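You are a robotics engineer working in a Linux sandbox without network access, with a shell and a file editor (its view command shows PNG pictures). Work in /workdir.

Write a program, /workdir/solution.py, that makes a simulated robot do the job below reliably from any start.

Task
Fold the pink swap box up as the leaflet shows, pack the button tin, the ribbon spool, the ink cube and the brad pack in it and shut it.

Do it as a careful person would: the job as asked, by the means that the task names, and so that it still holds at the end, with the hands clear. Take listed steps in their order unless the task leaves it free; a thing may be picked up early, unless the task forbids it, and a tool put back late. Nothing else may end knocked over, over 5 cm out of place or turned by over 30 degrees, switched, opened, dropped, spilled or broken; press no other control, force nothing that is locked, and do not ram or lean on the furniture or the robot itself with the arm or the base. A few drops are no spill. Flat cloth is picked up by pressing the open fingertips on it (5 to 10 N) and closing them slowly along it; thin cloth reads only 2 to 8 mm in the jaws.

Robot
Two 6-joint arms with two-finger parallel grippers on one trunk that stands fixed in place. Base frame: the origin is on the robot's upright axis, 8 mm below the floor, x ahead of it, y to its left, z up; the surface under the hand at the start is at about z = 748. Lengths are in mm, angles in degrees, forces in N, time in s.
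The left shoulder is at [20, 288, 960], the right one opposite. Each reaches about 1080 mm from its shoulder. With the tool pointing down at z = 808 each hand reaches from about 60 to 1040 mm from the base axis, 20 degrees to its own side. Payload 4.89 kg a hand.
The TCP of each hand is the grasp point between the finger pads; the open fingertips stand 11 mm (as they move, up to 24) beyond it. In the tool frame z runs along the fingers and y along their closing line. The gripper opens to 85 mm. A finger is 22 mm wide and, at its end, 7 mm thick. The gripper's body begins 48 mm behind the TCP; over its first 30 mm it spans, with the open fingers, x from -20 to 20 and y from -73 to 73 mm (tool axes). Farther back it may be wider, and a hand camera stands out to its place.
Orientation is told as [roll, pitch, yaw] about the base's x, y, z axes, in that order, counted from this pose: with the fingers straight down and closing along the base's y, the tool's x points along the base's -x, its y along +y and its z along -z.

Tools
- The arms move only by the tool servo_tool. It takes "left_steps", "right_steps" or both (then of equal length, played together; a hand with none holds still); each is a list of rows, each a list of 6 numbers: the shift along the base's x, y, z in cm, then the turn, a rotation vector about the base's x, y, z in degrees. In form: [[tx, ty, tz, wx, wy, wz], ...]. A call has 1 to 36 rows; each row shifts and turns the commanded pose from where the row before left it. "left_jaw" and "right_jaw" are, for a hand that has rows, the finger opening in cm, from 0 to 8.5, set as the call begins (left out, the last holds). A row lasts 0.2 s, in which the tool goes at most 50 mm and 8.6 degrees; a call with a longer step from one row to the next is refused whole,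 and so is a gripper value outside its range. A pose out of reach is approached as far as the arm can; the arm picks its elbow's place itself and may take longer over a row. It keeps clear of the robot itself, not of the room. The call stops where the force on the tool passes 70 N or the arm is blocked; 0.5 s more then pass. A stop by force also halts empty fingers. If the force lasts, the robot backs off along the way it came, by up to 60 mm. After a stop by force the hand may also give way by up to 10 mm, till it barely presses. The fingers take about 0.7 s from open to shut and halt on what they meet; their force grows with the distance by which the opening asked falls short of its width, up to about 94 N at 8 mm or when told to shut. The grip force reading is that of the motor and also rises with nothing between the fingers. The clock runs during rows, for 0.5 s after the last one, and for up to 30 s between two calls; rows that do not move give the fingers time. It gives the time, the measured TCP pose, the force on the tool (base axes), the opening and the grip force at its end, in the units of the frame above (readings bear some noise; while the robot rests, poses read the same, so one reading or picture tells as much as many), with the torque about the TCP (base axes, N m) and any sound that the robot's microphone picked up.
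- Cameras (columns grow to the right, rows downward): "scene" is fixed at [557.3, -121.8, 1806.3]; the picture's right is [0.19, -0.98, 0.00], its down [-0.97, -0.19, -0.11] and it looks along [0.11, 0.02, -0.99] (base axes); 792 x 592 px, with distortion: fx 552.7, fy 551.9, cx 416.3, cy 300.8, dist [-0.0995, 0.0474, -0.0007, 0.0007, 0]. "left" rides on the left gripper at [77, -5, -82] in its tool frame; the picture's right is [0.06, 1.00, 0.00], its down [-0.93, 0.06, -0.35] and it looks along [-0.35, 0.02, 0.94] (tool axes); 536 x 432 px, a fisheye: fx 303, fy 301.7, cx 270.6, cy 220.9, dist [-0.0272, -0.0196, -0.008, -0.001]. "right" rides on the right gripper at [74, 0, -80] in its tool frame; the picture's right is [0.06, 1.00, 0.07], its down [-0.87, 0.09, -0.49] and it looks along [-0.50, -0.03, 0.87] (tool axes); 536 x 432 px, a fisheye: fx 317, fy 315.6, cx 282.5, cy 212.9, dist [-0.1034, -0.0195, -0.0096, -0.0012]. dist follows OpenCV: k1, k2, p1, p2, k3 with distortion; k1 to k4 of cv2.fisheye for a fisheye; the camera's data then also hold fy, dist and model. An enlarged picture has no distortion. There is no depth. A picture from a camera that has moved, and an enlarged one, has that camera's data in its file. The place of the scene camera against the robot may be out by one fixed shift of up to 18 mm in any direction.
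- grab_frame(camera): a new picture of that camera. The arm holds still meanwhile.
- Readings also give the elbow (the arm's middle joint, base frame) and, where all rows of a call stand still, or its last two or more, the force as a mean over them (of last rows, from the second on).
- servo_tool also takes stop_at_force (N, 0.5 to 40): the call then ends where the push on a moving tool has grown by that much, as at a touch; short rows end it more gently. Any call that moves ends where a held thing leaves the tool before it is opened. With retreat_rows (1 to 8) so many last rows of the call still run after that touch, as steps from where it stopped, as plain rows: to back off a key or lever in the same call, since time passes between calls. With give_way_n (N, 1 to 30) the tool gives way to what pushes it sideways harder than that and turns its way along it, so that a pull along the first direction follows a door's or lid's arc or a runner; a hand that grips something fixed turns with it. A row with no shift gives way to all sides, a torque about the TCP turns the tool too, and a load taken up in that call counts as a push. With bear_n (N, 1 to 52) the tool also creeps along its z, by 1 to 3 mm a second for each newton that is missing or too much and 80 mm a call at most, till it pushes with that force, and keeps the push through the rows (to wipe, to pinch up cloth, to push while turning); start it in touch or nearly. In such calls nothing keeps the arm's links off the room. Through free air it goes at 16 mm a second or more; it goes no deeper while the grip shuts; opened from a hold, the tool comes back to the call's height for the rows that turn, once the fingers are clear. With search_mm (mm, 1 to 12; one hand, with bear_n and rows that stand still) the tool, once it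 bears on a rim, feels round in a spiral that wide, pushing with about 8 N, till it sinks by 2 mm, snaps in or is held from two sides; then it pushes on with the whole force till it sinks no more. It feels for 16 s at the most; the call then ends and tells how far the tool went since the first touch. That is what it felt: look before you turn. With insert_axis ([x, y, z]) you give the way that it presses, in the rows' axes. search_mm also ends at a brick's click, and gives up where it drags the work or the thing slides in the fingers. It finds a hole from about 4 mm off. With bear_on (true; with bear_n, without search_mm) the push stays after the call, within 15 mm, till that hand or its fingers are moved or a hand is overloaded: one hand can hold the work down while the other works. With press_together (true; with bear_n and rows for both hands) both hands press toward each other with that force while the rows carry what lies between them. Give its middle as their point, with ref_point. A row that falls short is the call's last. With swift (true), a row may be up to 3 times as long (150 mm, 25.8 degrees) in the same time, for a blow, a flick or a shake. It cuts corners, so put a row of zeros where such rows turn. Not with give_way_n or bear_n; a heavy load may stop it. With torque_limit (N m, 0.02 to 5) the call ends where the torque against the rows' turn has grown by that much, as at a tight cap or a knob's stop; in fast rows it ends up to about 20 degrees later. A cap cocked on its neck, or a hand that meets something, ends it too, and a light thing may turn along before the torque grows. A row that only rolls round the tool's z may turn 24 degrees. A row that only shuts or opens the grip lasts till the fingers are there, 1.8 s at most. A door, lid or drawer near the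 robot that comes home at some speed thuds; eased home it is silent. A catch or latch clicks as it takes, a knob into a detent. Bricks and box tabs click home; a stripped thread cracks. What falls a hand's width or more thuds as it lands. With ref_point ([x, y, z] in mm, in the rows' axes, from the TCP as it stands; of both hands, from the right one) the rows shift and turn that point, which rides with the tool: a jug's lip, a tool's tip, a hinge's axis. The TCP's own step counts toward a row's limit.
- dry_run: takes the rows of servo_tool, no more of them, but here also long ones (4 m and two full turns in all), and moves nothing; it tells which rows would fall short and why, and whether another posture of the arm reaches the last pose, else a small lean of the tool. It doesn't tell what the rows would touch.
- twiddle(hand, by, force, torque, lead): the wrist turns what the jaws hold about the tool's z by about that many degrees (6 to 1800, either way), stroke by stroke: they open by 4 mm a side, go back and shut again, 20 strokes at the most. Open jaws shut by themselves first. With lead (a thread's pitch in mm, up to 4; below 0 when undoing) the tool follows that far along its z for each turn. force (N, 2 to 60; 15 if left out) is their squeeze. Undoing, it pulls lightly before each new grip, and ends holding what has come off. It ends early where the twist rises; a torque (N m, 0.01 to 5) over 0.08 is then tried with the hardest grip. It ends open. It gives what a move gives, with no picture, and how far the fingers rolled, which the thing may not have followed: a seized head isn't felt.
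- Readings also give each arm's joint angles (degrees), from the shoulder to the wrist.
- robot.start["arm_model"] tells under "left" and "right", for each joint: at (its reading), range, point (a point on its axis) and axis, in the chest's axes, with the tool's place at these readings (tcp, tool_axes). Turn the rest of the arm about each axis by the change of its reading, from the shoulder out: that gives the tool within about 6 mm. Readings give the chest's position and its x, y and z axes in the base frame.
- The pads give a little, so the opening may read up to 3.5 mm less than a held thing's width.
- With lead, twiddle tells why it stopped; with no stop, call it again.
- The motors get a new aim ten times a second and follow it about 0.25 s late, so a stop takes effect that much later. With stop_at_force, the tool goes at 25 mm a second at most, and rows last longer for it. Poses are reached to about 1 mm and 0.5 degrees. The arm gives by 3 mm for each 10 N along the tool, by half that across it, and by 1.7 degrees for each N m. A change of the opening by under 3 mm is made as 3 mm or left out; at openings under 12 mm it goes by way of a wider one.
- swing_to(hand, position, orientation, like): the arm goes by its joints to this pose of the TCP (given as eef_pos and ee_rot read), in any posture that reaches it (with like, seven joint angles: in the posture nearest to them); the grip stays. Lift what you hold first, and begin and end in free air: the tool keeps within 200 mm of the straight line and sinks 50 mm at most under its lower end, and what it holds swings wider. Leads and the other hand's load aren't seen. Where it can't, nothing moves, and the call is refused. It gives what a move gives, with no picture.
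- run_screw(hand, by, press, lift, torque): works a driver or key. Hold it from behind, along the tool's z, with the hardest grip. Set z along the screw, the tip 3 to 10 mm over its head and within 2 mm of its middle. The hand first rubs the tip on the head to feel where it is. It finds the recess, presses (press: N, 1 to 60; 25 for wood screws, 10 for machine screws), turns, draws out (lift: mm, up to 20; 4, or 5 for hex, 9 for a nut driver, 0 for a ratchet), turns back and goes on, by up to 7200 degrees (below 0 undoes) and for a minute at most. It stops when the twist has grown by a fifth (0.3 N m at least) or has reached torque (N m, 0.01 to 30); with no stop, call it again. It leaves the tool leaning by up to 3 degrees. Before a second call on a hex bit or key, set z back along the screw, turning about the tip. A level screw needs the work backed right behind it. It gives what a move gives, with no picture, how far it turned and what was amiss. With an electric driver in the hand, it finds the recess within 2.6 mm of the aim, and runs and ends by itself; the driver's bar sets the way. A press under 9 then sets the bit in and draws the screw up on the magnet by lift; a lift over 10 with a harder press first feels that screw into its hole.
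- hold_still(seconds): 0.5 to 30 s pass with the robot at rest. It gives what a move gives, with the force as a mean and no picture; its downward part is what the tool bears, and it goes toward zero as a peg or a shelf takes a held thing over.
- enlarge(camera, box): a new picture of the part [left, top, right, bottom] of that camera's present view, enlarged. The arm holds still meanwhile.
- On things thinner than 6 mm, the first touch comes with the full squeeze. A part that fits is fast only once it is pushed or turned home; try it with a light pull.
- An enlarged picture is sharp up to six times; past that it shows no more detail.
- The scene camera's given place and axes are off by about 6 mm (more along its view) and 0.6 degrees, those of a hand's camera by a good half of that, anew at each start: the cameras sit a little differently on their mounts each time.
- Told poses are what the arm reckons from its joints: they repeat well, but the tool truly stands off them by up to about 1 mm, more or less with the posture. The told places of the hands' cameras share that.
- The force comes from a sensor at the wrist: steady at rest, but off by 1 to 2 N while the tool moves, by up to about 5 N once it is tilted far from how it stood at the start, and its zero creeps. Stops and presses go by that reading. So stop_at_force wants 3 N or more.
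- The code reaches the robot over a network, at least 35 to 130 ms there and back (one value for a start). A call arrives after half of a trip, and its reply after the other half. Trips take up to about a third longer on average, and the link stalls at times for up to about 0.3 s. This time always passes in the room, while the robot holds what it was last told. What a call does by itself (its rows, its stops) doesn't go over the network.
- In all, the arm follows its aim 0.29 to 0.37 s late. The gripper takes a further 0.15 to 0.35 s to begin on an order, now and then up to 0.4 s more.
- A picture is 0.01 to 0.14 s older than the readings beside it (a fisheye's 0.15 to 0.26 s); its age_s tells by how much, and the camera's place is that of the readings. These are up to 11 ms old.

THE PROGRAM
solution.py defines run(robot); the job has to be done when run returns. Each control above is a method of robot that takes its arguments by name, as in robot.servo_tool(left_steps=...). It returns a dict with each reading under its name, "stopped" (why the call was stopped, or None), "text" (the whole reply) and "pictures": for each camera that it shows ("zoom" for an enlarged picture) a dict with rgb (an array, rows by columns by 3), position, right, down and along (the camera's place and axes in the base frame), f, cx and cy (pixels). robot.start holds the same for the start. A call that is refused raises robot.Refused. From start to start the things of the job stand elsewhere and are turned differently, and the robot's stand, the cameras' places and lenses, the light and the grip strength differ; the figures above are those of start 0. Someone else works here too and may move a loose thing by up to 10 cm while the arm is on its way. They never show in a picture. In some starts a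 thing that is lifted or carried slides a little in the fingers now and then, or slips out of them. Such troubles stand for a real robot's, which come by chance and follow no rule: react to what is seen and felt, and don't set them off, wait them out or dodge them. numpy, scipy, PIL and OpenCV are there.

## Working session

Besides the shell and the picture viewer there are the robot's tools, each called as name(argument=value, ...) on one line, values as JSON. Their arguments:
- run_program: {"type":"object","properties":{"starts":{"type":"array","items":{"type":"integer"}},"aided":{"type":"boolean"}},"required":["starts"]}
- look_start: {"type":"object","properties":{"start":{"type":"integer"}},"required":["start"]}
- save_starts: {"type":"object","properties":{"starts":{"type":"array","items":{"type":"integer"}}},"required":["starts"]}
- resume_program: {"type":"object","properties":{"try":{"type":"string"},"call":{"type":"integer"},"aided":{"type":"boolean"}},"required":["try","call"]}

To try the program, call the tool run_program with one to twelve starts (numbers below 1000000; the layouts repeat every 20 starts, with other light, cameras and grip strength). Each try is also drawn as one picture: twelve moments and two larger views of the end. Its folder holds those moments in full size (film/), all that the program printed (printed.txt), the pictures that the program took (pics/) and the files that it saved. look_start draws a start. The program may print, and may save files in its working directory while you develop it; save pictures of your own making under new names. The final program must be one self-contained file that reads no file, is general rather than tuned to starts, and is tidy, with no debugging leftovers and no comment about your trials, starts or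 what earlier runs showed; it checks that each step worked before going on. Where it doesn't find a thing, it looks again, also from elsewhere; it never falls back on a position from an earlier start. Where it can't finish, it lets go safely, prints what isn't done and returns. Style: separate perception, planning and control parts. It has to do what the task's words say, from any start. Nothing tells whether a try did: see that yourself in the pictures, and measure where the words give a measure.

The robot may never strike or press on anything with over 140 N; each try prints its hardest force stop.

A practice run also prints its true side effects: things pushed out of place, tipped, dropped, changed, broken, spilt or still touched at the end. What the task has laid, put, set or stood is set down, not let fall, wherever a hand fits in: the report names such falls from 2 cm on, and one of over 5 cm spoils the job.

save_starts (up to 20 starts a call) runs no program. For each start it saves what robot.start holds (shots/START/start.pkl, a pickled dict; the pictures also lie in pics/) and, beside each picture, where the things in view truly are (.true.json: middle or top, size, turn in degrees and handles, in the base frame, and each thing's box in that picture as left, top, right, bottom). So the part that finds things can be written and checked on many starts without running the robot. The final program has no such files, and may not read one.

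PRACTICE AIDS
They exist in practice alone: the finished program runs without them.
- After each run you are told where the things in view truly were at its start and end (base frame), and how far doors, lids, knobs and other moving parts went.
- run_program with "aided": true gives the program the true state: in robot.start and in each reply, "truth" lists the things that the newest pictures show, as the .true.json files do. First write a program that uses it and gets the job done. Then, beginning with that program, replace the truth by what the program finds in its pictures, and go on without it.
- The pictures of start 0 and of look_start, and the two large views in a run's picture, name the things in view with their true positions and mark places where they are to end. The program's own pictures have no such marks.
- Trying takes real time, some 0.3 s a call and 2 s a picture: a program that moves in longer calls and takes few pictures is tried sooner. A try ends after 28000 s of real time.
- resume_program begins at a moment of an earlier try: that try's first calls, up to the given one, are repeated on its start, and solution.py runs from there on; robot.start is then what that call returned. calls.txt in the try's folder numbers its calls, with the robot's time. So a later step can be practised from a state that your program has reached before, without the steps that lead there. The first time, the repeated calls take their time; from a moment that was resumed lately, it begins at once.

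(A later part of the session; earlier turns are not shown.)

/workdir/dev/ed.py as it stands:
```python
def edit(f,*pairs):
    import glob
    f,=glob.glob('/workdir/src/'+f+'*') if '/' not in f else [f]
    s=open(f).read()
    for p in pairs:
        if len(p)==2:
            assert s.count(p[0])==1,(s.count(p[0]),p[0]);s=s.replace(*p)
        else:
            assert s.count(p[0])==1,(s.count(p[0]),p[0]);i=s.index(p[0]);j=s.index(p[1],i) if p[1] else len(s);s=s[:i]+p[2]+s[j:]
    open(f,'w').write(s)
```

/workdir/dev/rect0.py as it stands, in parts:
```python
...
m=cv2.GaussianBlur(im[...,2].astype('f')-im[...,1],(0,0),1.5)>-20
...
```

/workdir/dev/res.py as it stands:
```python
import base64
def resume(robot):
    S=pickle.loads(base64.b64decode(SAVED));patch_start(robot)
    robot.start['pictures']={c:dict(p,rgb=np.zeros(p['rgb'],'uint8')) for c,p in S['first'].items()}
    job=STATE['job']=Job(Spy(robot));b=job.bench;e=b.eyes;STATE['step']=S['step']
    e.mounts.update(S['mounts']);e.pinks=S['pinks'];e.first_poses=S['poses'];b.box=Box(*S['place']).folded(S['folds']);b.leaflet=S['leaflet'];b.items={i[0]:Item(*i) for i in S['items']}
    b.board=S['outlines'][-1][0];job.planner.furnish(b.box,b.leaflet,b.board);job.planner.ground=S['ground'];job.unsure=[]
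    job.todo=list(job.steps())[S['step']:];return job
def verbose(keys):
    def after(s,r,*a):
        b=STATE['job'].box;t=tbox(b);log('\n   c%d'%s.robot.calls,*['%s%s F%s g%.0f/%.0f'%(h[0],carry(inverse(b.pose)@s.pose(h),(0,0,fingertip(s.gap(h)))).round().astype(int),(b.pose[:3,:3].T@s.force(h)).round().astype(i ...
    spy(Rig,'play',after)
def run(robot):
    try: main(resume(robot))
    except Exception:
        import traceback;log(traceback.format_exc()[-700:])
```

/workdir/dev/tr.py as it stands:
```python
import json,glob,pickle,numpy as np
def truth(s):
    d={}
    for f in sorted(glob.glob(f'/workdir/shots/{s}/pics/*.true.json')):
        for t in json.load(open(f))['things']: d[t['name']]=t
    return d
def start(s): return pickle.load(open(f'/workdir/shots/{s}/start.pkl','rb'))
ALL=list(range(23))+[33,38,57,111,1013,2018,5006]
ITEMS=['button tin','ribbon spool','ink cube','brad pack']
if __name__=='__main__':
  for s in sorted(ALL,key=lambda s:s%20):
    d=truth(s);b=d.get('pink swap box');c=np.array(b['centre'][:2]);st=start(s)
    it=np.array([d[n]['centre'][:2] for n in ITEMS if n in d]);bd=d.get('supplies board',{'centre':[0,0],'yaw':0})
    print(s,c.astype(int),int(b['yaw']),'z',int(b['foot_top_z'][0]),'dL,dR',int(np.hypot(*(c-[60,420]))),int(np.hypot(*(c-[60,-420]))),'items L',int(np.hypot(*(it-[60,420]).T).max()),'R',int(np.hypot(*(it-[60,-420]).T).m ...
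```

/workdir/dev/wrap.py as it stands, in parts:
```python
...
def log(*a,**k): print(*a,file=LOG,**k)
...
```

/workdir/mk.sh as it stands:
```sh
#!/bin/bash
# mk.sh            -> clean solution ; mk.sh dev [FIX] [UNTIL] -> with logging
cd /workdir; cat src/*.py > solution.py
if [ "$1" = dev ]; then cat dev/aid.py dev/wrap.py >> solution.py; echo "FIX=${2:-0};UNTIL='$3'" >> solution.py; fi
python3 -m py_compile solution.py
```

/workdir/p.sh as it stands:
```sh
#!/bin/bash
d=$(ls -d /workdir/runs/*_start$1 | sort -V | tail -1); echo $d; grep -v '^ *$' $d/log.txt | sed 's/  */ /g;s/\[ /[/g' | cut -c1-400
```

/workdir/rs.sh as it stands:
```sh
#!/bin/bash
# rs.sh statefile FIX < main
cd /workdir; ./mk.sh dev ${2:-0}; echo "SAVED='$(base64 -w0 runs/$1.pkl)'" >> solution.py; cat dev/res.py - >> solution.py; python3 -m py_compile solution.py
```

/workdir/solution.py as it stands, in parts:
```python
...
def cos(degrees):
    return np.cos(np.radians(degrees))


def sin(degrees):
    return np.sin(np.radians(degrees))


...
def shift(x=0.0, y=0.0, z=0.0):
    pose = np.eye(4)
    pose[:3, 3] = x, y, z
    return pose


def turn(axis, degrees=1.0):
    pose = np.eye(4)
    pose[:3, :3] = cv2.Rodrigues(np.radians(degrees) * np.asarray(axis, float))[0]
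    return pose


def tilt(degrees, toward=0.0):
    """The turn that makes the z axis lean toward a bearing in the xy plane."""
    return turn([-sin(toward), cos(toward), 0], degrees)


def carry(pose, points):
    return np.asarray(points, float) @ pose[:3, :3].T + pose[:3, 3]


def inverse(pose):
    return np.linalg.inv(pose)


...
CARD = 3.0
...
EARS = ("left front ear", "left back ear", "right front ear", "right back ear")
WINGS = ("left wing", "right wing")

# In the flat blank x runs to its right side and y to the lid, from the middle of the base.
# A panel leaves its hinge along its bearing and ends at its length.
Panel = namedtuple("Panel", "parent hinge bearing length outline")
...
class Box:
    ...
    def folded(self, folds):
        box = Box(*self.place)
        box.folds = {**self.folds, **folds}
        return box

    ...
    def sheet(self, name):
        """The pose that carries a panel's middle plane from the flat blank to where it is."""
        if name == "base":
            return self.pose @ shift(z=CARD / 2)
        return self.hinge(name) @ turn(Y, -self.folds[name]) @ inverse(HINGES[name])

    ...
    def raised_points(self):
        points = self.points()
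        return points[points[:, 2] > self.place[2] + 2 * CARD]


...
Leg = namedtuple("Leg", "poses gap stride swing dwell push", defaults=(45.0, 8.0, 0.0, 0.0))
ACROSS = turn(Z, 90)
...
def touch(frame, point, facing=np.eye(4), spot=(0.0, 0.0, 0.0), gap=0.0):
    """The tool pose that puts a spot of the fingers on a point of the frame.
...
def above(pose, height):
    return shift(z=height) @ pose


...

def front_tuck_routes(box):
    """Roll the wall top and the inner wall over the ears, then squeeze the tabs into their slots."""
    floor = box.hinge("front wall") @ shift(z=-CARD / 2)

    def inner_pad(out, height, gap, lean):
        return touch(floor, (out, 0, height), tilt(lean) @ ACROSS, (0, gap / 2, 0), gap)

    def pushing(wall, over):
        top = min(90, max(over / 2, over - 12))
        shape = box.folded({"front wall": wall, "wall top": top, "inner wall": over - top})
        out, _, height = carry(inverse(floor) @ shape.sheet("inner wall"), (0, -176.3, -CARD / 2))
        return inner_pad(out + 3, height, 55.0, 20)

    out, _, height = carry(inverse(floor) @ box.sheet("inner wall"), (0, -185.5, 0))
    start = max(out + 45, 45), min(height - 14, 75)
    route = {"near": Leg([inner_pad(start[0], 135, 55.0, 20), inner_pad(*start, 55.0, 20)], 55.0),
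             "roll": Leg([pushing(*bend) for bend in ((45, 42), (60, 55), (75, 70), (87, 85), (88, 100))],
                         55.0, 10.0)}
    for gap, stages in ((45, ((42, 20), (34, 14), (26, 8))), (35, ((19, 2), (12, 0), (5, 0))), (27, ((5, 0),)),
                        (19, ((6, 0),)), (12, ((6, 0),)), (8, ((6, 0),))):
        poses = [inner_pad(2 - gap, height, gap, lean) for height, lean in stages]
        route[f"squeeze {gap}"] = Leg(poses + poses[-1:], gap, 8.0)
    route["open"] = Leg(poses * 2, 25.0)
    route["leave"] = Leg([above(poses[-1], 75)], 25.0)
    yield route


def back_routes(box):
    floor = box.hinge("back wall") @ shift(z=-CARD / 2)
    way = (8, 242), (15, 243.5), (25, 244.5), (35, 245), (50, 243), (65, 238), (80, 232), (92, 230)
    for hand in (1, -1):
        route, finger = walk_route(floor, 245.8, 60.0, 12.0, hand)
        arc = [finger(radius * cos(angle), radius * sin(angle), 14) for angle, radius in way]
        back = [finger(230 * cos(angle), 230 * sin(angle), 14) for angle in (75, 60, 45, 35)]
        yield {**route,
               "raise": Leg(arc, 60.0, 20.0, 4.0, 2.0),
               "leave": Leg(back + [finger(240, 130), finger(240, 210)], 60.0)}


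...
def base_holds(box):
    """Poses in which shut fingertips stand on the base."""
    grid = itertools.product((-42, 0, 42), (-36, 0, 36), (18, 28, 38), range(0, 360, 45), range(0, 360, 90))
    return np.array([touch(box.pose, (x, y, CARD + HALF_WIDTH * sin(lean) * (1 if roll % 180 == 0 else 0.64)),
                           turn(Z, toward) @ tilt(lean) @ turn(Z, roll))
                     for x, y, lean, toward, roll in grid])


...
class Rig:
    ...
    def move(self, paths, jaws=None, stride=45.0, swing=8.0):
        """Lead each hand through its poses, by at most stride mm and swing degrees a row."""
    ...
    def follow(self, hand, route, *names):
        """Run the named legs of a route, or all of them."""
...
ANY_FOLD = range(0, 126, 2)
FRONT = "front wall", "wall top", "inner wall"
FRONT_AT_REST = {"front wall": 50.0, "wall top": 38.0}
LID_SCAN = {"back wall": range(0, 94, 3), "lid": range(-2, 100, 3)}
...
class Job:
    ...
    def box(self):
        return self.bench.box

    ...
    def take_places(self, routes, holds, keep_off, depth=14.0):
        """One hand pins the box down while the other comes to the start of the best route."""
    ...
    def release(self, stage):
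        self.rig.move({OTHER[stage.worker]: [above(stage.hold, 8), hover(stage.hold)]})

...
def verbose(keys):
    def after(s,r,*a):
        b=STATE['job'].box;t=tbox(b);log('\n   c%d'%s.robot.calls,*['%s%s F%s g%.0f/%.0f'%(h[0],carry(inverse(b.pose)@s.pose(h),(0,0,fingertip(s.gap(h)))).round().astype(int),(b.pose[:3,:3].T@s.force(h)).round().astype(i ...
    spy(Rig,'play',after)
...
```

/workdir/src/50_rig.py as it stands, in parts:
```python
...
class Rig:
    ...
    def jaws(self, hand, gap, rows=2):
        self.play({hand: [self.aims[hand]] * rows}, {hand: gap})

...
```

```bash
cd /workdir && ./p.sh 9
```

```text
/workdir/runs/034_start9
 c1 l[1 -184 125] F[0 -1 -2] g55/0 r[33 69 111] F[-1 1 -1] g0/44 t0 fw=50 wt=37 iw=3 glance [-1.5 -0. ]
 c4 r[-1 35 8] F[-1 -10 32] g0/44 t0 fw=50 wt=37 iw=3 press r 32N
 c5 l[-1 -185 66] F[0 0 -2] g55/0 t0 fw=50 wt=37 iw=3 
 c6 l[-1 -69 41] F[-1 -2 2] g56/1 t0 fw=90 wt=85 iw=10 
 c7 l[-1 -61 26] F[1 0 5] g47/1 t0 fw=90 wt=96 iw=32 
 c8 l[-1 -65 15] F[-2 0 22] g39/11 t0 fw=90 wt=98 iw=58 
 c9 l[-1 -66 16] F[-1 10 20] g38/41 t0 fw=90 wt=99 iw=58 
 c10 l[-1 -67 16] F[-5 17 18] g36/40 t0 fw=90 wt=98 iw=59 
 c11 l[-1 -72 22] F[-6 8 36] g20/43 t0 fw=89 wt=98 iw=60 
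 c12 l[-1 -72 22] F[-6 14 35] g20/42 t0 fw=89 wt=98 iw=61 
 c13 l[-1 -73 27] F[4 24 -16] g19/31 t2 fw=89 wt=94 iw=67 
 c14 l[-1 -73 28] F[3 23 -14] g19/55 t2 fw=89 wt=91 iw=71 
 c15 l[-1 -74 26] F[0 17 -9] g18/54 t1 fw=89 wt=89 iw=73 
 c16 l[-1 -74 23] F[4 16 -5] g18/55 t0 fw=89 wt=89 iw=75 
 c17 l[-1 -74 22] F[-5 14 5] g18/54 t0 fw=89 wt=88 iw=76 
 c18 l[-1 -74 22] F[-5 12 11] g18/54 t0 fw=89 wt=87 iw=77 
 c19 l[-1 -77 14] F[-3 7 17] g26/6 t0 fw=89 wt=86 iw=78 
 c20 l[-2 -80 81] F[0 0 0] g25/0 t0 fw=52 wt=57 iw=44 
```

```bash
cd /workdir && cat dev/rect0.py | head -30; python3 -c "
import cv2;i=cv2.imread('dev/blank.png');print(i.shape)"; cat dev/off.py; python3 - <<'E'
import json
t=json.load(open('shots/0/pics/000_scene.true.json'));print(t.keys())
for x in t['things']:
    if 'inner' in x['name']: print(x)
E
```

```text
import pickle,numpy as np,cv2
p=pickle.load(open('/workdir/runs/002_start0/z.pkl','rb'))['blank']
a=np.radians(-35.9);c=np.array([647.3,40,750.7]);R=np.array([[np.cos(a),-np.sin(a),0],[np.sin(a),np.cos(a),0],[0,0,1]])
s=3
ys=np.arange(-210,350,1/s);xs=np.arange(-160,160,1/s)
Y,X=np.meshgrid(ys,xs)
P=np.stack([X,Y,0*X],-1)@R.T+c-p['position']
u=p['f']*(P@p['right'])/(P@p['along'])+p['cx'];v=p['f']*(P@p['down'])/(P@p['along'])+p['cy']
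im=cv2.remap(p['rgb'],u.astype('f'),v.astype('f'),cv2.INTER_CUBIC)
im=np.clip(im*1.5,0,255).astype('uint8')
m=cv2.GaussianBlur(im[...,2].astype('f')-im[...,1],(0,0),1.5)>-20
cs,_=cv2.findContours(m.astype('uint8'),cv2.RETR_LIST,cv2.CHAIN_APPROX_NONE)
for k in sorted(cs,key=len)[-3:]:
    q=cv2.approxPolyDP(k,2.2,True)[:,0]
    print([(round(xs[b],1).item(),round(ys[a],1).item()) for a,b in q])
cv2.imwrite('/workdir/dev/r.png',im[...,::-1])
(1176, 1584, 3)
import sys,glob,os;sys.path.insert(0,'/workdir/dev')
for f in sorted(glob.glob('/workdir/src/*.py'))+['/workdir/dev/aid.py']: exec(compile(open(f).read(),f,'exec'))
import tr
class Fake:
    def __init__(s,st): s.start=st
def start_views(n):
    st=tr.start(n);rig=Rig(Fake(st));m={c:np.zeros(6) for c in st['pictures']}
    return [View(c,p,rig.balls(),m) for c,p in st['pictures'].items()],true_box(list(tr.truth(n).values())),rig
def tile(ims,cols,name='/workdir/dev/m.png'):
    ims=[np.clip(i,0,255).astype('uint8') for i in ims];ims=[np.dstack([i]*3) if i.ndim==2 else i for i in ims];ims+=[0*ims[0]]*(-len(ims)%cols)
    cv2.imwrite(name,np.vstack([np.hstack(ims[i:i+cols]) for i in range(0,len(ims),cols)])[...,::-1])
dict_keys(['time_s', 'things'])
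{'name': 'pink swap box inner wall', 'centre': [552.0, -92.0, 749.0], 'handles': [[542.0, -106.0, 749.0]], 'moves': 'turns', 'axis': [-0.81, 0.59, 0.0], 'pivot': [566.0, -72.0, 749.0], 'now': -0.0, 'shut_open': [90.0, 0.0], 'box': [364, 333, 448, 413]}
```

```bash
cd /workdir && python3 dev/rect0.py | cut -c1-900; python3 -c "
import cv2;i=cv2.imread('dev/r.png');cv2.imwrite('dev/m.png',cv2.rotate(i[150:810,30:480],cv2.ROTATE_90_CLOCKWISE))"
```

```text
[(-160.0, -164.3), (-160.0, -210.0), (-111.7, -210.0)]
[(48.3, 349.7), (159.7, 246.0), (159.7, 349.7)]
[(-89.0, -208.0), (-74.0, -208.3), (-72.0, -210.0), (-37.3, -210.0), (-34.0, -208.3), (27.0, -208.7), (28.3, -210.0), (64.0, -210.0), (65.0, -209.0), (80.3, -208.7), (81.7, -207.3), (85.3, -156.3), (89.0, -155.3), (90.3, -159.3), (93.3, -160.7), (123.7, -161.0), (126.3, -159.0), (135.3, -141.3), (135.7, -103.3), (137.7, -100.0), (138.7, 30.0), (138.3, 52.7), (136.3, 58.0), (136.7, 91.7), (130.3, 105.7), (125.3, 113.0), (93.3, 113.7), (91.7, 112.7), (90.3, 107.3), (85.0, 111.7), (86.3, 115.0), (92.7, 116.3), (100.0, 121.0), (108.3, 129.7), (118.3, 144.3), (126.0, 159.7), (126.7, 235.0), (124.7, 239.0), (86.0, 255.0), (85.0, 260.3), (80.7, 262.3), (79.0, 264.3), (69.7, 299.0), (67.3, 302.7), (-71.0, 303.7), (-72.7, 302.0), (-83.3, 265.0), (-84.7, 263.3), (-89.7, 261.3), (-90.3, 256.0), (-125.0, 242.3), (-130.7, 239.0), (-131.3, 162.3), (-123.3, 145.7), (-114.0, 131.3), (-106.3, 123.0), (-1
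```

View /workdir/dev/m.png

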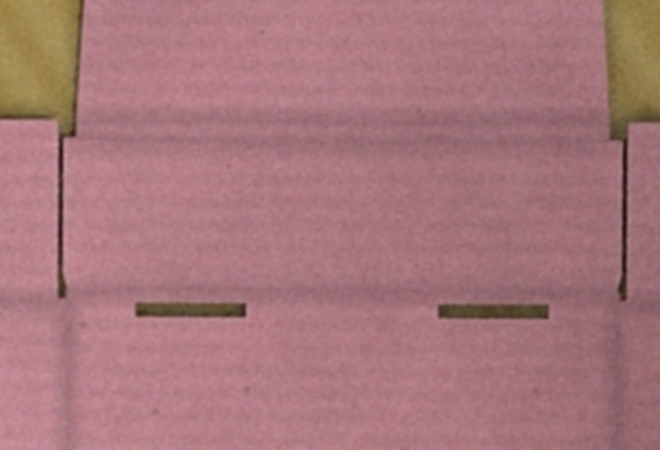

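```bash
cd /workdir && python3 - <<'E'
exec(open('dev/ed.py').read())
edit('30',("def front_tuck_routes(box):","def back_routes",'''def front_tuck_routes(box):
    return [front_tuck_route(box, along) for along in (-TAB, TAB)]


def front_tuck_route(box, along):
    """Roll the wall top and the inner wall over the ears, then squeeze the tabs into their slots.

    The fingertip bears right on a tab; from any higher up it would wedge the tabs against the base.
    """
    floor = box.hinge("front wall") @ shift(0, along, -CARD / 2)

    def inner_pad(out, height, gap, lean):
        return touch(floor, (out, 0, height), tilt(lean) @ ACROSS, (0, gap / 2, 0), gap)

    def spot(wall, over, radius=46.0):
        top = min(97, max(over / 2, over - 10))
        hinge = box.folded(dict(zip(FRONT, (wall, top, 0)))).hinge("inner wall") @ turn(Y, top - over)
        out, _, height = carry(inverse(floor) @ hinge, (radius, 0, -CARD / 2))
        return out, height - 2

    out, _, height = carry(inverse(floor) @ box.sheet("inner wall"), (0, -185.5, 0))
    start = max(out + 45, 45), min(height - 14, 75)
    bends = (45, 42, 36), (60, 55, 39), (75, 70, 43), (88, 85, 46), (90, 100, 46), (90, 112, 46)
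    route = {"near": Leg([inner_pad(start[0], 135, 60.0, 20), inner_pad(*start, 60.0, 20)], 60.0),
             "roll": Leg([inner_pad(*spot(*bend), 60.0, 20) for bend in bends], 60.0, 10.0)}
    for over, lean in ((127, 12), (140, 5), (152, -2)):
        out, height = spot(90, over)
        gap = (2 - out) / cos(lean)
        route[f"turn {over}"] = Leg([inner_pad(out, height, gap, lean)] * 2, gap)
    for gap, lean in ((23, -1), (14, 2), (8, 0)):
        pose = inner_pad(2 - gap, 8, gap, lean)
        route[f"squeeze {gap}"] = Leg([pose] * 3, gap)
    return {**route, "open": Leg([pose] * 2, 25.0), "leave": Leg([above(pose, 75)], 25.0)}


'''))
edit('10',('WINGS = ("left wing", "right wing")\n','WINGS = ("left wing", "right wing")\nFRONT = ("front wall", "wall top", "inner wall")\nTAB = 50.4\n'))
edit('60',('FRONT = "front wall", "wall top", "inner wall"\n',''))
E
cat > dev/x_tuck.py <<'E'
def main(job):
    verbose('fw wt iw');rig=job.rig
    keep=np.vstack([job.box.folded(dict(zip(FRONT,(90,90,f)))).raised_points() for f in (0,45)]+[job.box.raised_points()])
    st=job.take_places(front_tuck_routes(job.box),base_holds(job.box),keep);h=st.worker
    for n in st.route:
        if n=='open':
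            for k in range(3): rig.move({h:[above(rig.aims[h],-3)]*2})
        rig.follow.__func__.__closure__[1].cell_contents(rig,h,st.route,n)
E
./rs.sh 030_start9/state_151 < dev/x_tuck.py && grep -c "wedge the tabs" solution.py
```

```text
1
```

resume_program(try="030_start9", call=151, aided=true)

```text
start 9: the program ran to its end; ended at 283 s after 17 calls; force stops 0; side effects: swap is still touched; picture: runs/035_start9/film.png
truly, at the start (base frame, mm): pink swap box middle [544.0, 93.0, 747.0], turned -70.0 degrees; button tin middle [441.0, -205.0, 761.0], turned 14.0 degrees; pink swap box inside top [545.0, 94.0, 748.0], turned -70.0 degrees; ribbon spool middle [474.0, -332.0, 761.0], turned 78.0 degrees; ink cube middle [434.0, -261.0, 761.0], turned -11.0 degrees; brad pack middle [524.0, -224.0, 760.0], turned -120.0 degrees; supplies board middle [471.0, -258.0, 748.0], turned -120.0 degrees; pink swap box back wall middle [644.0, 129.0, 747.0], turned to -0.0 degrees (shut 90.0, open 0.0); pink swap box left side middle [505.0, 203.0, 747.0], turned to 0.0 degrees (shut 90.0, open 0.0); pink swap box front wall middle [443.0, 57.0, 747.0], turned to -0.0 degrees (shut 90.0, open 0.0); pink swap box right side middle [583.0, -17.0, 747.0], turned to 0.0 degrees (shut 90.0, open 0.0); pink swap box left back ear middle [605.0, 238.0, 747.0], turned to 0.0 degrees (shut 90.0, open 0.0); pink swap box wall top middle [417.0, 47.0, 747.0], turned to -0.0 degrees (shut 90.0, open 0.0); pink swap box left front ear middle [403.0, 166.0, 747.0], turned to -0.0 degrees (shut 90.0, open 0.0); pink swap box right back ear middle [683.0, 19.0, 747.0], turned to 0.0 degrees (shut 90.0, open 0.0); pink swap box inner wall middle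 [390.0, 38.0, 747.0], turned to -0.0 degrees (shut 90.0, open 0.0)
truly, at the end (base frame, mm): pink swap box middle [553.0, 94.0, 747.0], turned -70.0 degrees; button tin middle [441.0, -205.0, 761.0], turned 14.0 degrees; pink swap box inside top [555.0, 94.0, 748.0], turned -70.0 degrees; ribbon spool middle [474.0, -332.0, 761.0], turned 78.0 degrees; brad pack middle [524.0, -224.0, 760.0], turned -120.0 degrees; pink swap box right back ear middle [649.0, 61.0, 772.0], turned to 88.8 degrees (shut 90.0, open 0.0); pink swap box inner wall middle [469.0, 63.0, 806.0], turned to 38.8 degrees (shut 90.0, open 0.0); pink swap box back wall middle [653.0, 130.0, 747.0], turned to 0.0 degrees (shut 90.0, open 0.0); pink swap box left front ear middle [457.0, 125.0, 772.0], turned to 87.3 degrees (shut 90.0, open 0.0); pink swap box left back ear middle [606.0, 180.0, 772.0], turned to 87.2 degrees (shut 90.0, open 0.0); pink swap box wall top middle [448.0, 55.0, 789.0], turned to 56.0 degrees (shut 90.0, open 0.0); pink swap box right side middle [584.0, 8.0, 772.0], turned to 90.0 degrees (shut 90.0, open 0.0); pink swap box front wall middle [462.0, 60.0, 766.0], turned to 51.9 degrees (shut 90.0, open 0.0); pink swap box left side middle [522.0, 180.0, 772.0], turned to 90.0 degrees (shut 90.0, open 0.0); pink swap box right front ear middle [500.0, 8.0, 772.0], turned to 87.3 degrees (shut 90.0, open 0.0); pink swap box lid middle [749.0, 165.0, 747.0], turned to -0.0 degrees (shut 90.0, open 0.0)
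truly, parts that move: pink swap box back wall turns from 90 (shut) to 0 (open) degrees: -0 at the start, -0 to -0 on the way, 0 at the end; pink swap box left side turns from 90 (shut) to 0 (open) degrees: 0 at the start, 0 to 90 on the way, 90 at the end; pink swap box front wall turns from 90 (shut) to 0 (open) degrees: -0 at the start, -0 to 90.5 on the way, 51.9 at the end; pink swap box right side turns from 90 (shut) to 0 (open) degrees: 0 at the start, 0 to 90 on the way, 90 at the end; pink swap box left back ear turns from 90 (shut) to 0 (open) degrees: 0 at the start, 0 to 87.2 on the way, 87.2 at the end; pink swap box wall top turns from 90 (shut) to 0 (open) degrees: -0 at the start, -0 to 98.2 on the way, 56 at the end; pink swap box left front ear turns from 90 (shut) to 0 (open) degrees: -0 at the start, -0 to 90 on the way, 87.3 at the end; pink swap box right back ear turns from 90 (shut) to 0 (open) degrees: 0 at the start, 0 to 88.8 on the way, 88.8 at the end
```

```bash
cd /workdir && ./p.sh 9
```

```text
/workdir/runs/035_start9
 c1 l[-50 -187 125] F[-1 0 -1] g60/0 r[33 68 111] F[0 1 -1] g0/44 t0 fw=50 wt=37 iw=3 glance [-1. -0.1]
 c4 r[0 35 8] F[1 -9 32] g0/45 t0 fw=50 wt=37 iw=3 press r 32N
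 c5 l[-50 -187 65] F[0 0 -2] g60/0 t0 fw=50 wt=37 iw=3 
 c6 l[-50 -61 25] F[0 -1 3] g61/2 t0 fw=90 wt=93 iw=22 
 c7 l[-50 -61 20] F[1 0 3] g48/1 t0 fw=90 wt=97 iw=36 
 c8 l[-50 -64 15] F[1 1 5] g40/2 t0 fw=90 wt=98 iw=50 
 c9 l[-49 -66 14] F[-1 2 8] g36/13 t0 fw=90 wt=98 iw=59 
 c10 l[-49 -70 17] F[-2 3 20] g26/9 t0 fw=90 wt=98 iw=59 
 c11 l[-50 -72 17] F[-1 11 19] g22/40 t0 fw=89 wt=96 iw=63 
 c12 l[-50 -72 17] F[-3 16 18] g21/52 t0 fw=89 wt=95 iw=65 
 c13 l[-50 -72 17] F[-5 15 26] g21/51 t0 fw=89 wt=94 iw=66 
 c14 l[-50 -72 17] F[-4 11 34] g21/51 t0 fw=89 wt=93 iw=68 
 c15 l[-50 -72 17] F[-4 9 43] g21/50 t0 fw=89 wt=92 iw=69 
 c16 l[-49 -75 16] F[-2 8 19] g26/6 t0 fw=89 wt=91 iw=70 
 c17 l[-50 -80 83] F[0 0 -1] g25/0 t0 fw=52 wt=56 iw=39 
```

```bash
cd /workdir && python3 - <<'E'
exec(open('dev/ed.py').read())
edit('30',("def front_tuck_route(box, along):","def back_routes",'''def front_tuck_route(box, along):
    """Roll the wall top and the inner wall over the ears, then squeeze the tabs into their slots.

    A first pass only breaks the creases. In the second the fingertip bears right on a tab, for
    from any higher up it would wedge the tabs against the base.
    """
    floor = box.hinge("front wall") @ shift(0, along, -CARD / 2)

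    def inner_pad(out, height, gap, lean):
        return touch(floor, (out, 0, height), tilt(lean) @ ACROSS, (0, gap / 2, 0), gap)

    def spot(wall, over, radius):
        top = min(97, max(over / 2, over - 10))
        hinge = box.folded(dict(zip(FRONT, (wall, top, 0)))).hinge("inner wall") @ turn(Y, top - over)
        out, _, height = carry(inverse(floor) @ hinge, (radius, 0, -CARD / 2))
        return out, height - 1.5

    def clasping(over, radius, dwell=0.0):
        (out, height), lean = spot(90, over, radius), np.interp(over, (112, 152), (20, -2))
        gap = (2 - out) / cos(lean)
        return Leg([inner_pad(out, height, gap, lean)] * 2, gap, dwell=dwell)

    out, _, height = carry(inverse(floor) @ box.sheet("inner wall"), (0, -185.5, 0))
    start = max(out + 45, 45), min(height - 12, 78)
    bends = (45, 42), (60, 55), (75, 70), (88, 85), (90, 100), (90, 112)
    route = {"near": Leg([inner_pad(start[0], 135, 52.0, 20), inner_pad(*start, 52.0, 20)], 52.0),
             "roll": Leg([inner_pad(*spot(*bend, 36), 52.0, 20) for bend in bends], 52.0, 10.0),
             "turn": clasping(132, 36),
             "crease": clasping(150, 36, 3.0),
             "ease": clasping(120, 39),
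             "lift": clasping(88, 46)}
    route.update({f"turn {over}": clasping(over, 46) for over in (110, 127, 140, 152)})
    for gap, lean in ((23, -1), (14, 2), (8, 0)):
        pose = inner_pad(2 - gap, 8, gap, lean)
        route[f"squeeze {gap}"] = Leg([pose] * 3, gap)
    return {**route, "open": Leg([pose] * 2, 25.0), "leave": Leg([above(pose, 75)], 25.0)}


'''))
E
./rs.sh 030_start9/state_151 < dev/x_tuck.py && grep -c "A first pass" solution.py
```

```text
1
```

resume_program(try="030_start9", call=151, aided=true)

```text
start 9: the program ran to its end; ended at 297 s after 24 calls; force stops 1, the hardest at 83 N; side effects: swap inner is still touched; picture: runs/036_start9/film.png
truly, at the start (base frame, mm): pink swap box middle [544.0, 93.0, 747.0], turned -70.0 degrees; button tin middle [441.0, -205.0, 761.0], turned 14.0 degrees; pink swap box inside top [545.0, 94.0, 748.0], turned -70.0 degrees; ribbon spool middle [474.0, -332.0, 761.0], turned 78.0 degrees; ink cube middle [434.0, -261.0, 761.0], turned -11.0 degrees; brad pack middle [524.0, -224.0, 760.0], turned -120.0 degrees; supplies board middle [471.0, -258.0, 748.0], turned -120.0 degrees; pink swap box back wall middle [644.0, 129.0, 747.0], turned to -0.0 degrees (shut 90.0, open 0.0); pink swap box left side middle [505.0, 203.0, 747.0], turned to 0.0 degrees (shut 90.0, open 0.0); pink swap box front wall middle [443.0, 57.0, 747.0], turned to -0.0 degrees (shut 90.0, open 0.0); pink swap box right side middle [583.0, -17.0, 747.0], turned to 0.0 degrees (shut 90.0, open 0.0); pink swap box left back ear middle [605.0, 238.0, 747.0], turned to 0.0 degrees (shut 90.0, open 0.0); pink swap box wall top middle [417.0, 47.0, 747.0], turned to -0.0 degrees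 (shut 90.0, open 0.0); pink swap box left front ear middle [403.0, 166.0, 747.0], turned to -0.0 degrees (shut 90.0, open 0.0); pink swap box right back ear middle [683.0, 19.0, 747.0], turned to 0.0 degrees (shut 90.0, open 0.0); pink swap box inner wall middle [390.0, 38.0, 747.0], turned to -0.0 degrees (shut 90.0, open 0.0)
truly, at the end (base frame, mm): pink swap box middle [543.0, 90.0, 747.0], turned -68.0 degrees; button tin middle [441.0, -205.0, 761.0], turned 14.0 degrees; pink swap box inside top [544.0, 90.0, 748.0], turned -68.0 degrees; ribbon spool middle [474.0, -332.0, 761.0], turned 78.0 degrees; brad pack middle [524.0, -224.0, 760.0], turned -120.0 degrees; pink swap box right back ear middle [640.0, 61.0, 771.0], turned to 88.2 degrees (shut 90.0, open 0.0); pink swap box left front ear middle [446.0, 117.0, 771.0], turned to 87.8 degrees (shut 90.0, open 0.0); pink swap box back wall middle [641.0, 130.0, 748.0], turned to 3.3 degrees (shut 90.0, open 0.0); pink swap box inner wall middle [460.0, 56.0, 797.0], turned to 91.7 degrees (shut 90.0, open 0.0); pink swap box left back ear middle [593.0, 179.0, 771.0], turned to 86.7 degrees (shut 90.0, open 0.0); pink swap box wall top middle [438.0, 47.0, 790.0], turned to 26.7 degrees (shut 90.0, open 0.0); pink swap box left side middle [508.0, 174.0, 772.0], turned to 90.5 degrees (shut 90.0, open 0.0); pink swap box front wall middle [453.0, 53.0, 766.0], turned to 52.2 degrees (shut 90.0, open 0.0); pink swap box right side middle [578.0, 5.0, 772.0], turned to 90.5 degrees (shut 90.0, open 0.0); pink swap box right front ear middle [493.0, 2.0, 771.0], turned to 87.8 degrees (shut 90.0, open 0.0); pink swap box lid middle [735.0, 169.0, 753.0], turned to -0.6 degrees (shut 90.0, open 0.0)
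truly, parts that move: pink swap box back wall turns from 90 (shut) to 0 (open) degrees: -0 at the start, -0 to 3.3 on the way, 3.3 at the end; pink swap box left side turns from 90 (shut) to 0 (open) degrees: 0 at the start, 0 to 90.6 on the way, 90.5 at the end; pink swap box front wall turns from 90 (shut) to 0 (open) degrees: -0 at the start, -0 to 90.5 on the way, 52.2 at the end; pink swap box right side turns from 90 (shut) to 0 (open) degrees: 0 at the start, 0 to 90.6 on the way, 90.5 at the end; pink swap box left back ear turns from 90 (shut) to 0 (open) degrees: 0 at the start, 0 to 87.2 on the way, 86.7 at the end; pink swap box wall top turns from 90 (shut) to 0 (open) degrees: -0 at the start, -0 to 98.1 on the way, 26.7 at the end; pink swap box left front ear turns from 90 (shut) to 0 (open) degrees: -0 at the start, -0 to 90 on the way, 87.8 at the end; pink swap box right back ear turns from 90 (shut) to 0 (open) degrees: 0 at the start, 0 to 88.8 on the way, 88.2 at the end
```

```bash
cd /workdir && ./p.sh 9
```

```text
/workdir/runs/036_start9
 c1 l[-50 -183 126] F[-1 0 -1] g52/0 r[33 69 111] F[0 1 -1] g0/44 t0 fw=50 wt=37 iw=3 glance [-0.8 -0. ]
 c4 r[0 35 8] F[1 -8 30] g0/45 t0 fw=50 wt=37 iw=3 press r 30N
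 c5 l[-51 -184 70] F[0 0 -2] g52/0 t0 fw=50 wt=37 iw=3 
 c6 l[-51 -66 31] F[-1 0 5] g53/2 t0 fw=90 wt=93 iw=22 
 c7 l[-51 -65 26] F[-3 1 6] g38/2 t0 fw=90 wt=98 iw=40 
 c8 l[-50 -69 23] F[-2 2 9] g28/6 t0 fw=90 wt=98 iw=58 dwell 9N 31N wt=98 iw=58 fw=90
 c10 l[-51 -63 25] F[-1 0 0] g45/0 t0 fw=85 wt=83 iw=42 
 c11 l[-51 -58 44] F[1 -3 -6] g59/4 t0 fw=82 wt=65 iw=35 
 STOP@12 stopped in row 2 (left hand): the held thing left the tool; the commanded pose is now the measured one []
 c13 l[-50 -59 26] F[2 -2 0] g56/2 r[0 36 8] F[2 -9 34] g0/44 t0 fw=76 wt=75 iw=39 
 c13 l[-50 -59 26] F[2 -2 0] g56/2 t0 fw=76 wt=75 iw=39 
 c14 l[-50 -61 22] F[1 0 5] g50/12 t0 fw=77 wt=53 iw=72 
 c15 l[-50 -63 18] F[0 1 7] g46/29 t0 fw=82 wt=25 iw=106 
 c16 l[-51 -65 15] F[1 8 9] g42/46 t0 fw=87 wt=1 iw=133 
 c17 l[-51 -65 16] F[0 23 8] g42/46 t0 fw=86 wt=1 iw=133 
 c18 l[-50 -64 13] F[-1 37 1] g39/52 t0 fw=87 wt=2 iw=133 
 c19 l[-50 -65 12] F[2 42 0] g39/49 t0 fw=87 wt=2 iw=134 
 c20 l[-50 -69 4] F[7 35 -6] g29/52 t0 fw=90 wt=8 iw=142 
 c21 l[-50 -69 3] F[5 33 0] g29/52 t0 fw=90 wt=9 iw=141 
 c22 l[-50 -69 3] F[3 32 4] g29/51 t0 fw=90 wt=9 iw=141 
 c23 l[-49 -71 4] F[9 30 -11] g28/18 t1 fw=90 wt=11 iw=140 
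 STOP@24 stopped in row 2 (right hand): the force on the tool passed its limit at 83 N (the readings are from after the stop); the commanded pose is now the measured one []
 c24 l[-49 -67 57] F[2 1 3] g24/0 t0 fw=53 wt=26 iw=92 ^^^^^^^^^^^^^^^^^^
 File "solution.py", line 1361, in move
 self.play(tracks, jaws)
 ~~~~~~~~~^^^^^^^^^^^^^^
 File "solution.py", line 1941, in g
 try: r=f(s,*a,**k)
 ~^^^^^^^^^^
 File "solution.py", line 1332, in play
 return self.recover(stopped, {hand: track[done:] for hand, track in tracks.items()})
 ~~~~~~~~~~~~^^^^^^^^^^^^^^^^^^^^^^^^^^^^^^^^^^^^^^^^^^^^^^^^^^^^^^^^^^^^^^^^^
 File "solution.py", line 1343, in recover
 raise Blocked(stopped or "a pose was out of reach")
<run_path>.Blocked: stopped in row 2 (right hand): the force on the tool passed its limit at 83 N (the readings are from after the stop); the commanded pose is now the measured one
```

```bash
cd /workdir && python3 - <<'E'
exec(open('dev/ed.py').read())
edit('30',("        gap = (2 - out) / cos(lean)","        gap = (0.5 - out) / cos(lean)"),('clasping(88, 46)','clasping(92, 44)'),('clasping(over, 46)','clasping(over, 44)'))
E
./rs.sh 030_start9/state_151 <<'E'
def main(job):
    verbose('fw wt iw');rig=job.rig
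    keep=np.vstack([job.box.folded(dict(zip(FRONT,(90,90,f)))).raised_points() for f in (0,45)]+[job.box.raised_points()])
    st=job.take_places(front_tuck_routes(job.box),base_holds(job.box),keep);h=st.worker
    fol=rig.follow.__func__.__closure__[1].cell_contents
    fol(rig,h,st.route,'near','roll','turn')
    ax=job.box.pose[:3,0];p=st.route['squeeze 23'].poses[0];c=carry(p,(0,0,23.9));y=job.box.pose[:3,1]
    def at(lean,dy,dz): return shift(*(c+dy*y+dz*Z))@turn(ax,lean)@shift(*-c)@p
    rig.move({h:[at(-4,1,11)]*2},{h:30})
    rig.move({h:[at(-9,-3,11)]*2},{h:26})
    rig.move({h:[at(-9,-5,11)]*3},{h:0})
    for lean,dy in ((-5,-4),(-1,-4),(3,-5),(7,-6),(10,-6),(5,-6),(0,-6.5),(0,-6.5)):
        rig.move({h:[at(lean,dy,11)]*2});log(' T',(job.box.pose[:3,:3].T@rig.now[h+'_ft_torque'])[0].round(2),end='')
        if rig.gap(h)<12 and lean>0: rig.move({h:[at(0,-6.5,11)]*2});break
    for dz in (8,4,0): rig.move({h:[at(0,-6.5,dz)]*2})
    rig.move({h:[at(0,-6.5,8)]*2})
    rig.jaws(h,40,3)
E
```

```text
(no output)
```

resume_program(try="030_start9", call=151, aided=true)

```text
start 9: the program ran to its end; ended at 290 s after 20 calls; force stops 0; side effects: swap is still touched; picture: runs/037_start9/film.png
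truly, at the start (base frame, mm): pink swap box middle [544.0, 93.0, 747.0], turned -70.0 degrees; button tin middle [441.0, -205.0, 761.0], turned 14.0 degrees; pink swap box inside top [545.0, 94.0, 748.0], turned -70.0 degrees; ribbon spool middle [474.0, -332.0, 761.0], turned 78.0 degrees; ink cube middle [434.0, -261.0, 761.0], turned -11.0 degrees; brad pack middle [524.0, -224.0, 760.0], turned -120.0 degrees; supplies board middle [471.0, -258.0, 748.0], turned -120.0 degrees; pink swap box back wall middle [644.0, 129.0, 747.0], turned to -0.0 degrees (shut 90.0, open 0.0); pink swap box left side middle [505.0, 203.0, 747.0], turned to 0.0 degrees (shut 90.0, open 0.0); pink swap box front wall middle [443.0, 57.0, 747.0], turned to -0.0 degrees (shut 90.0, open 0.0); pink swap box right side middle [583.0, -17.0, 747.0], turned to 0.0 degrees (shut 90.0, open 0.0); pink swap box left back ear middle [605.0, 238.0, 747.0], turned to 0.0 degrees (shut 90.0, open 0.0); pink swap box wall top middle [417.0, 47.0, 747.0], turned to -0.0 degrees (shut 90.0, open 0.0); pink swap box left front ear middle [403.0, 166.0, 747.0], turned to -0.0 degrees (shut 90.0, open 0.0); pink swap box right back ear middle [683.0, 19.0, 747.0], turned to 0.0 degrees (shut 90.0, open 0.0); pink swap box inner wall middle [390.0, 38.0, 747.0], turned to -0.0 degrees (shut 90.0, open 0.0)
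truly, at the end (base frame, mm): pink swap box middle [553.0, 94.0, 747.0], turned -70.0 degrees; button tin middle [441.0, -205.0, 761.0], turned 14.0 degrees; pink swap box inside top [555.0, 94.0, 748.0], turned -70.0 degrees; ribbon spool middle [474.0, -332.0, 761.0], turned 78.0 degrees; brad pack middle [524.0, -224.0, 760.0], turned -120.0 degrees; pink swap box left front ear middle [458.0, 125.0, 772.0], turned to 89.6 degrees (shut 90.0, open 0.0); pink swap box wall top middle [480.0, 67.0, 798.0], turned to 69.6 degrees (shut 90.0, open 0.0); pink swap box inner wall middle [483.0, 68.0, 774.0], turned to 108.8 degrees (shut 90.0, open 0.0); pink swap box front wall middle [477.0, 66.0, 772.0], turned to 89.8 degrees (shut 90.0, open 0.0); pink swap box right back ear middle [649.0, 61.0, 772.0], turned to 88.8 degrees (shut 90.0, open 0.0); pink swap box back wall middle [654.0, 130.0, 747.0], turned to 0.0 degrees (shut 90.0, open 0.0); pink swap box left back ear middle [606.0, 181.0, 772.0], turned to 87.2 degrees (shut 90.0, open 0.0); pink swap box left side middle [522.0, 180.0, 772.0], turned to 89.9 degrees (shut 90.0, open 0.0); pink swap box right side middle [585.0, 8.0, 772.0], turned to 89.9 degrees (shut 90.0, open 0.0); pink swap box right front ear middle [501.0, 8.0, 772.0], turned to 89.6 degrees (shut 90.0, open 0.0); pink swap box lid middle [749.0, 165.0, 747.0], turned to -0.0 degrees (shut 90.0, open 0.0)
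truly, parts that move: pink swap box back wall turns from 90 (shut) to 0 (open) degrees: -0 at the start, -0 to -0 on the way, 0 at the end; pink swap box left side turns from 90 (shut) to 0 (open) degrees: 0 at the start, 0 to 90.1 on the way, 89.9 at the end; pink swap box front wall turns from 90 (shut) to 0 (open) degrees: -0 at the start, -0 to 90.6 on the way, 89.8 at the end; pink swap box right side turns from 90 (shut) to 0 (open) degrees: 0 at the start, 0 to 90.1 on the way, 89.9 at the end; pink swap box left back ear turns from 90 (shut) to 0 (open) degrees: 0 at the start, 0 to 87.2 on the way, 87.2 at the end; pink swap box wall top turns from 90 (shut) to 0 (open) degrees: -0 at the start, -0 to 98.1 on the way, 69.6 at the end; pink swap box left front ear turns from 90 (shut) to 0 (open) degrees: -0 at the start, -0 to 92.4 on the way, 89.6 at the end; pink swap box right back ear turns from 90 (shut) to 0 (open) degrees: 0 at the start, 0 to 88.8 on the way, 88.8 at the end
```

```bash
cd /workdir && ./p.sh 9
```

```text
/workdir/runs/037_start9
 c1 l[-50 -182 126] F[0 0 -2] g52/0 r[33 69 111] F[0 1 -1] g0/44 t0 fw=50 wt=37 iw=3 glance [-0.7 -0.1]
 c4 r[0 36 8] F[1 -9 33] g0/44 t0 fw=50 wt=37 iw=3 press r 33N
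 c5 l[-51 -183 69] F[0 0 -1] g52/0 t0 fw=50 wt=37 iw=3 
 c6 l[-51 -65 31] F[-1 0 5] g54/2 t0 fw=90 wt=94 iw=21 
 c7 l[-51 -65 26] F[-1 -1 4] g37/2 t0 fw=90 wt=98 iw=43 
 c8 l[-51 -69 23] F[0 1 7] g33/8 t0 fw=90 wt=98 iw=58 
 c9 l[-51 -71 25] F[-4 6 14] g30/16 t0 fw=90 wt=98 iw=59 
 c10 l[-51 -73 27] F[-7 -1 20] g22/54 t0 fw=91 wt=97 iw=60 
 c11 l[-51 -74 28] F[-9 -1 24] g18/50 t0 fw=91 wt=84 iw=79 T 1.02
 c12 l[-51 -74 29] F[-1 0 27] g16/40 t0 fw=91 wt=78 iw=88 T 0.07
 c13 l[-51 -76 29] F[-3 0 26] g13/54 t0 fw=89 wt=74 iw=97 T -0.15
 c14 l[-51 -77 29] F[-3 3 28] g11/55 t0 fw=90 wt=70 iw=108 T -1.1
 c15 l[-50 -77 28] F[-4 0 24] g10/54 t0 fw=90 wt=70 iw=108 
 c16 l[-50 -77 28] F[-6 -2 32] g10/55 t0 fw=90 wt=69 iw=109 
 c17 l[-50 -77 28] F[-7 -4 44] g10/54 t0 fw=90 wt=69 iw=109 
 c18 l[-50 -77 28] F[-10 -5 54] g10/53 t0 fw=90 wt=69 iw=110 
 c19 l[-50 -77 28] F[-5 -2 33] g10/53 t0 fw=90 wt=69 iw=110 
 c20 l[-50 -77 30] F[0 0 0] g40/0 t0 fw=90 wt=70 iw=109 
```

```bash
cd /workdir && python3 - <<'E'
exec(open('dev/ed.py').read())
edit('30',("def front_tuck_routes(box):","def back_routes",'''def front_tuck_routes(box):
    """Roll the wall top and the inner wall over the ears, then squeeze the tabs into their slots.

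    The tabs wedge against the base under a plain squeeze, so the hand rocks to lift them over it.
    """
    floor = box.hinge("front wall") @ shift(z=-CARD / 2)

    def pose(out, height, lean, gap=0.0):
        return touch(floor, (out, 0, height), tilt(lean) @ ACROSS, (0, gap / 2, 0), gap)

    def spot(wall, over):
        top = min(97, max(over / 2, over - 10))
        shape = box.folded(dict(zip(FRONT, (wall, top, over - top))))
        out, _, height = carry(inverse(floor) @ shape.sheet("inner wall"), (0, -173.3, -CARD / 2))
        return out, height - 1.5

    def clasping(over, lean):
        out, height = spot(90, over)
        gap = (1 - out) / cos(lean) + 30 * max(-sin(lean), 0)
        return Leg([pose(out + 1, height, lean, gap)] * 2, gap)

    out, _, height = carry(inverse(floor) @ box.sheet("inner wall"), (0, -185.5, 0))
    start = max(out + 45, 45), min(height - 12, 78)
    bends = (45, 42), (60, 55), (75, 70), (88, 85), (90, 100), (90, 112)
    rock = (-8.5, -9), (-8.5, -9), (-8, -6), (-7.5, -3), (-6.5, 0), (-5, 3), (-4, 6), (-4, 6), (-3.5, 0)
    yield {"near": Leg([pose(start[0], 135, 20, 52.0), pose(*start, 20, 52.0)], 52.0),
           "roll": Leg([pose(*spot(*bend), 20, 52.0) for bend in bends], 52.0, 10.0),
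           "turn": clasping(132, 6),
           "clasp": clasping(150, -8),
           "rock": Leg([pose(out, 21, lean) for out, lean in rock], 0.0),
           "loosen": Leg([pose(-4, 21, 0)] * 2, 17.0),
           "lower": Leg([pose(-4, 8, 0)], 17.0, 8.0),
           "seat": Leg([pose(-3, 8, -1)] * 4, 0.0),
           "open": Leg([pose(-3, 8, 0)] * 3, 50.0),
           "leave": Leg([pose(-3, 80, 0)], 50.0, 25.0),
           "shut": Leg([pose(-9, 80, 0)] * 2, 0.0),
           "press": Leg([pose(-9, height, 0) for height in (60, 55, 51, 47, 43)], 0.0, dwell=2.0),
           "lift": Leg([pose(-9, 58, 0), pose(-9, 110, 0)], 0.0)}


'''))
edit('10',('TAB = 50.4\n',''))
E
cat > dev/x_tuck.py <<'E'
def main(job):
    verbose('fw wt iw');rig=job.rig
    keep=np.vstack([job.box.folded(dict(zip(FRONT,(90,90,f)))).raised_points() for f in (0,45)]+[job.box.raised_points()])
    st=job.take_places(front_tuck_routes(job.box),base_holds(job.box),keep);h=st.worker
    rig.follow(h,st.route);job.release(st)
E
./rs.sh 030_start9/state_151 < dev/x_tuck.py && grep -c "hand rocks" solution.py
```

```text
1
```

resume_program(try="030_start9", call=151, aided=true)

```text
start 9: the program ran to its end; ended at 291 s after 19 calls; force stops 0; side effects: none; picture: runs/038_start9/film.png
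truly, at the start (base frame, mm): pink swap box middle [544.0, 93.0, 747.0], turned -70.0 degrees; button tin middle [441.0, -205.0, 761.0], turned 14.0 degrees; pink swap box inside top [545.0, 94.0, 748.0], turned -70.0 degrees; ribbon spool middle [474.0, -332.0, 761.0], turned 78.0 degrees; ink cube middle [434.0, -261.0, 761.0], turned -11.0 degrees; brad pack middle [524.0, -224.0, 760.0], turned -120.0 degrees; supplies board middle [471.0, -258.0, 748.0], turned -120.0 degrees; pink swap box back wall middle [644.0, 129.0, 747.0], turned to -0.0 degrees (shut 90.0, open 0.0); pink swap box left side middle [505.0, 203.0, 747.0], turned to 0.0 degrees (shut 90.0, open 0.0); pink swap box front wall middle [443.0, 57.0, 747.0], turned to -0.0 degrees (shut 90.0, open 0.0); pink swap box right side middle [583.0, -17.0, 747.0], turned to 0.0 degrees (shut 90.0, open 0.0); pink swap box left back ear middle [605.0, 238.0, 747.0], turned to 0.0 degrees (shut 90.0, open 0.0); pink swap box wall top middle [417.0, 47.0, 747.0], turned to -0.0 degrees (shut 90.0, open 0.0); pink swap box left front ear middle [403.0, 166.0, 747.0], turned to -0.0 degrees (shut 90.0, open 0.0); pink swap box right back ear middle [683.0, 19.0, 747.0], turned to 0.0 degrees (shut 90.0, open 0.0); pink swap box inner wall middle [390.0, 38.0, 747.0], turned to -0.0 degrees (shut 90.0, open 0.0)
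truly, at the end (base frame, mm): pink swap box middle [553.0, 93.0, 747.0], turned -70.0 degrees; button tin middle [441.0, -205.0, 761.0], turned 14.0 degrees; pink swap box inside top [555.0, 94.0, 748.0], turned -70.0 degrees; ribbon spool middle [474.0, -332.0, 761.0], turned 78.0 degrees; ink cube middle [434.0, -261.0, 761.0], turned -11.0 degrees; brad pack middle [524.0, -224.0, 760.0], turned -120.0 degrees; pink swap box wall top middle [479.0, 67.0, 798.0], turned to 72.4 degrees (shut 90.0, open 0.0); pink swap box inner wall middle [485.0, 69.0, 774.0], turned to 100.2 degrees (shut 90.0, open 0.0); pink swap box front wall middle [476.0, 66.0, 772.0], turned to 89.2 degrees (shut 90.0, open 0.0); pink swap box left back ear middle [607.0, 180.0, 772.0], turned to 87.2 degrees (shut 90.0, open 0.0); pink swap box left front ear middle [458.0, 125.0, 772.0], turned to 89.6 degrees (shut 90.0, open 0.0); pink swap box right front ear middle [501.0, 8.0, 772.0], turned to 89.6 degrees (shut 90.0, open 0.0); pink swap box left side middle [522.0, 179.0, 772.0], turned to 90.1 degrees (shut 90.0, open 0.0); pink swap box back wall middle [654.0, 130.0, 747.0], turned to 0.0 degrees (shut 90.0, open 0.0); pink swap box right back ear middle [649.0, 60.0, 772.0], turned to 88.8 degrees (shut 90.0, open 0.0); pink swap box right side middle [584.0, 7.0, 772.0], turned to 90.1 degrees (shut 90.0, open 0.0)
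truly, parts that move: pink swap box back wall turns from 90 (shut) to 0 (open) degrees: -0 at the start, -0 to -0 on the way, 0 at the end; pink swap box left side turns from 90 (shut) to 0 (open) degrees: 0 at the start, 0 to 90.1 on the way, 90.1 at the end; pink swap box front wall turns from 90 (shut) to 0 (open) degrees: -0 at the start, -0 to 90.5 on the way, 89.2 at the end; pink swap box right side turns from 90 (shut) to 0 (open) degrees: 0 at the start, 0 to 90.1 on the way, 90.1 at the end; pink swap box left back ear turns from 90 (shut) to 0 (open) degrees: 0 at the start, 0 to 87.2 on the way, 87.2 at the end; pink swap box wall top turns from 90 (shut) to 0 (open) degrees: -0 at the start, -0 to 98.1 on the way, 72.4 at the end; pink swap box left front ear turns from 90 (shut) to 0 (open) degrees: -0 at the start, -0 to 90 on the way, 89.6 at the end; pink swap box right back ear turns from 90 (shut) to 0 (open) degrees: 0 at the start, 0 to 88.8 on the way, 88.8 at the end
```

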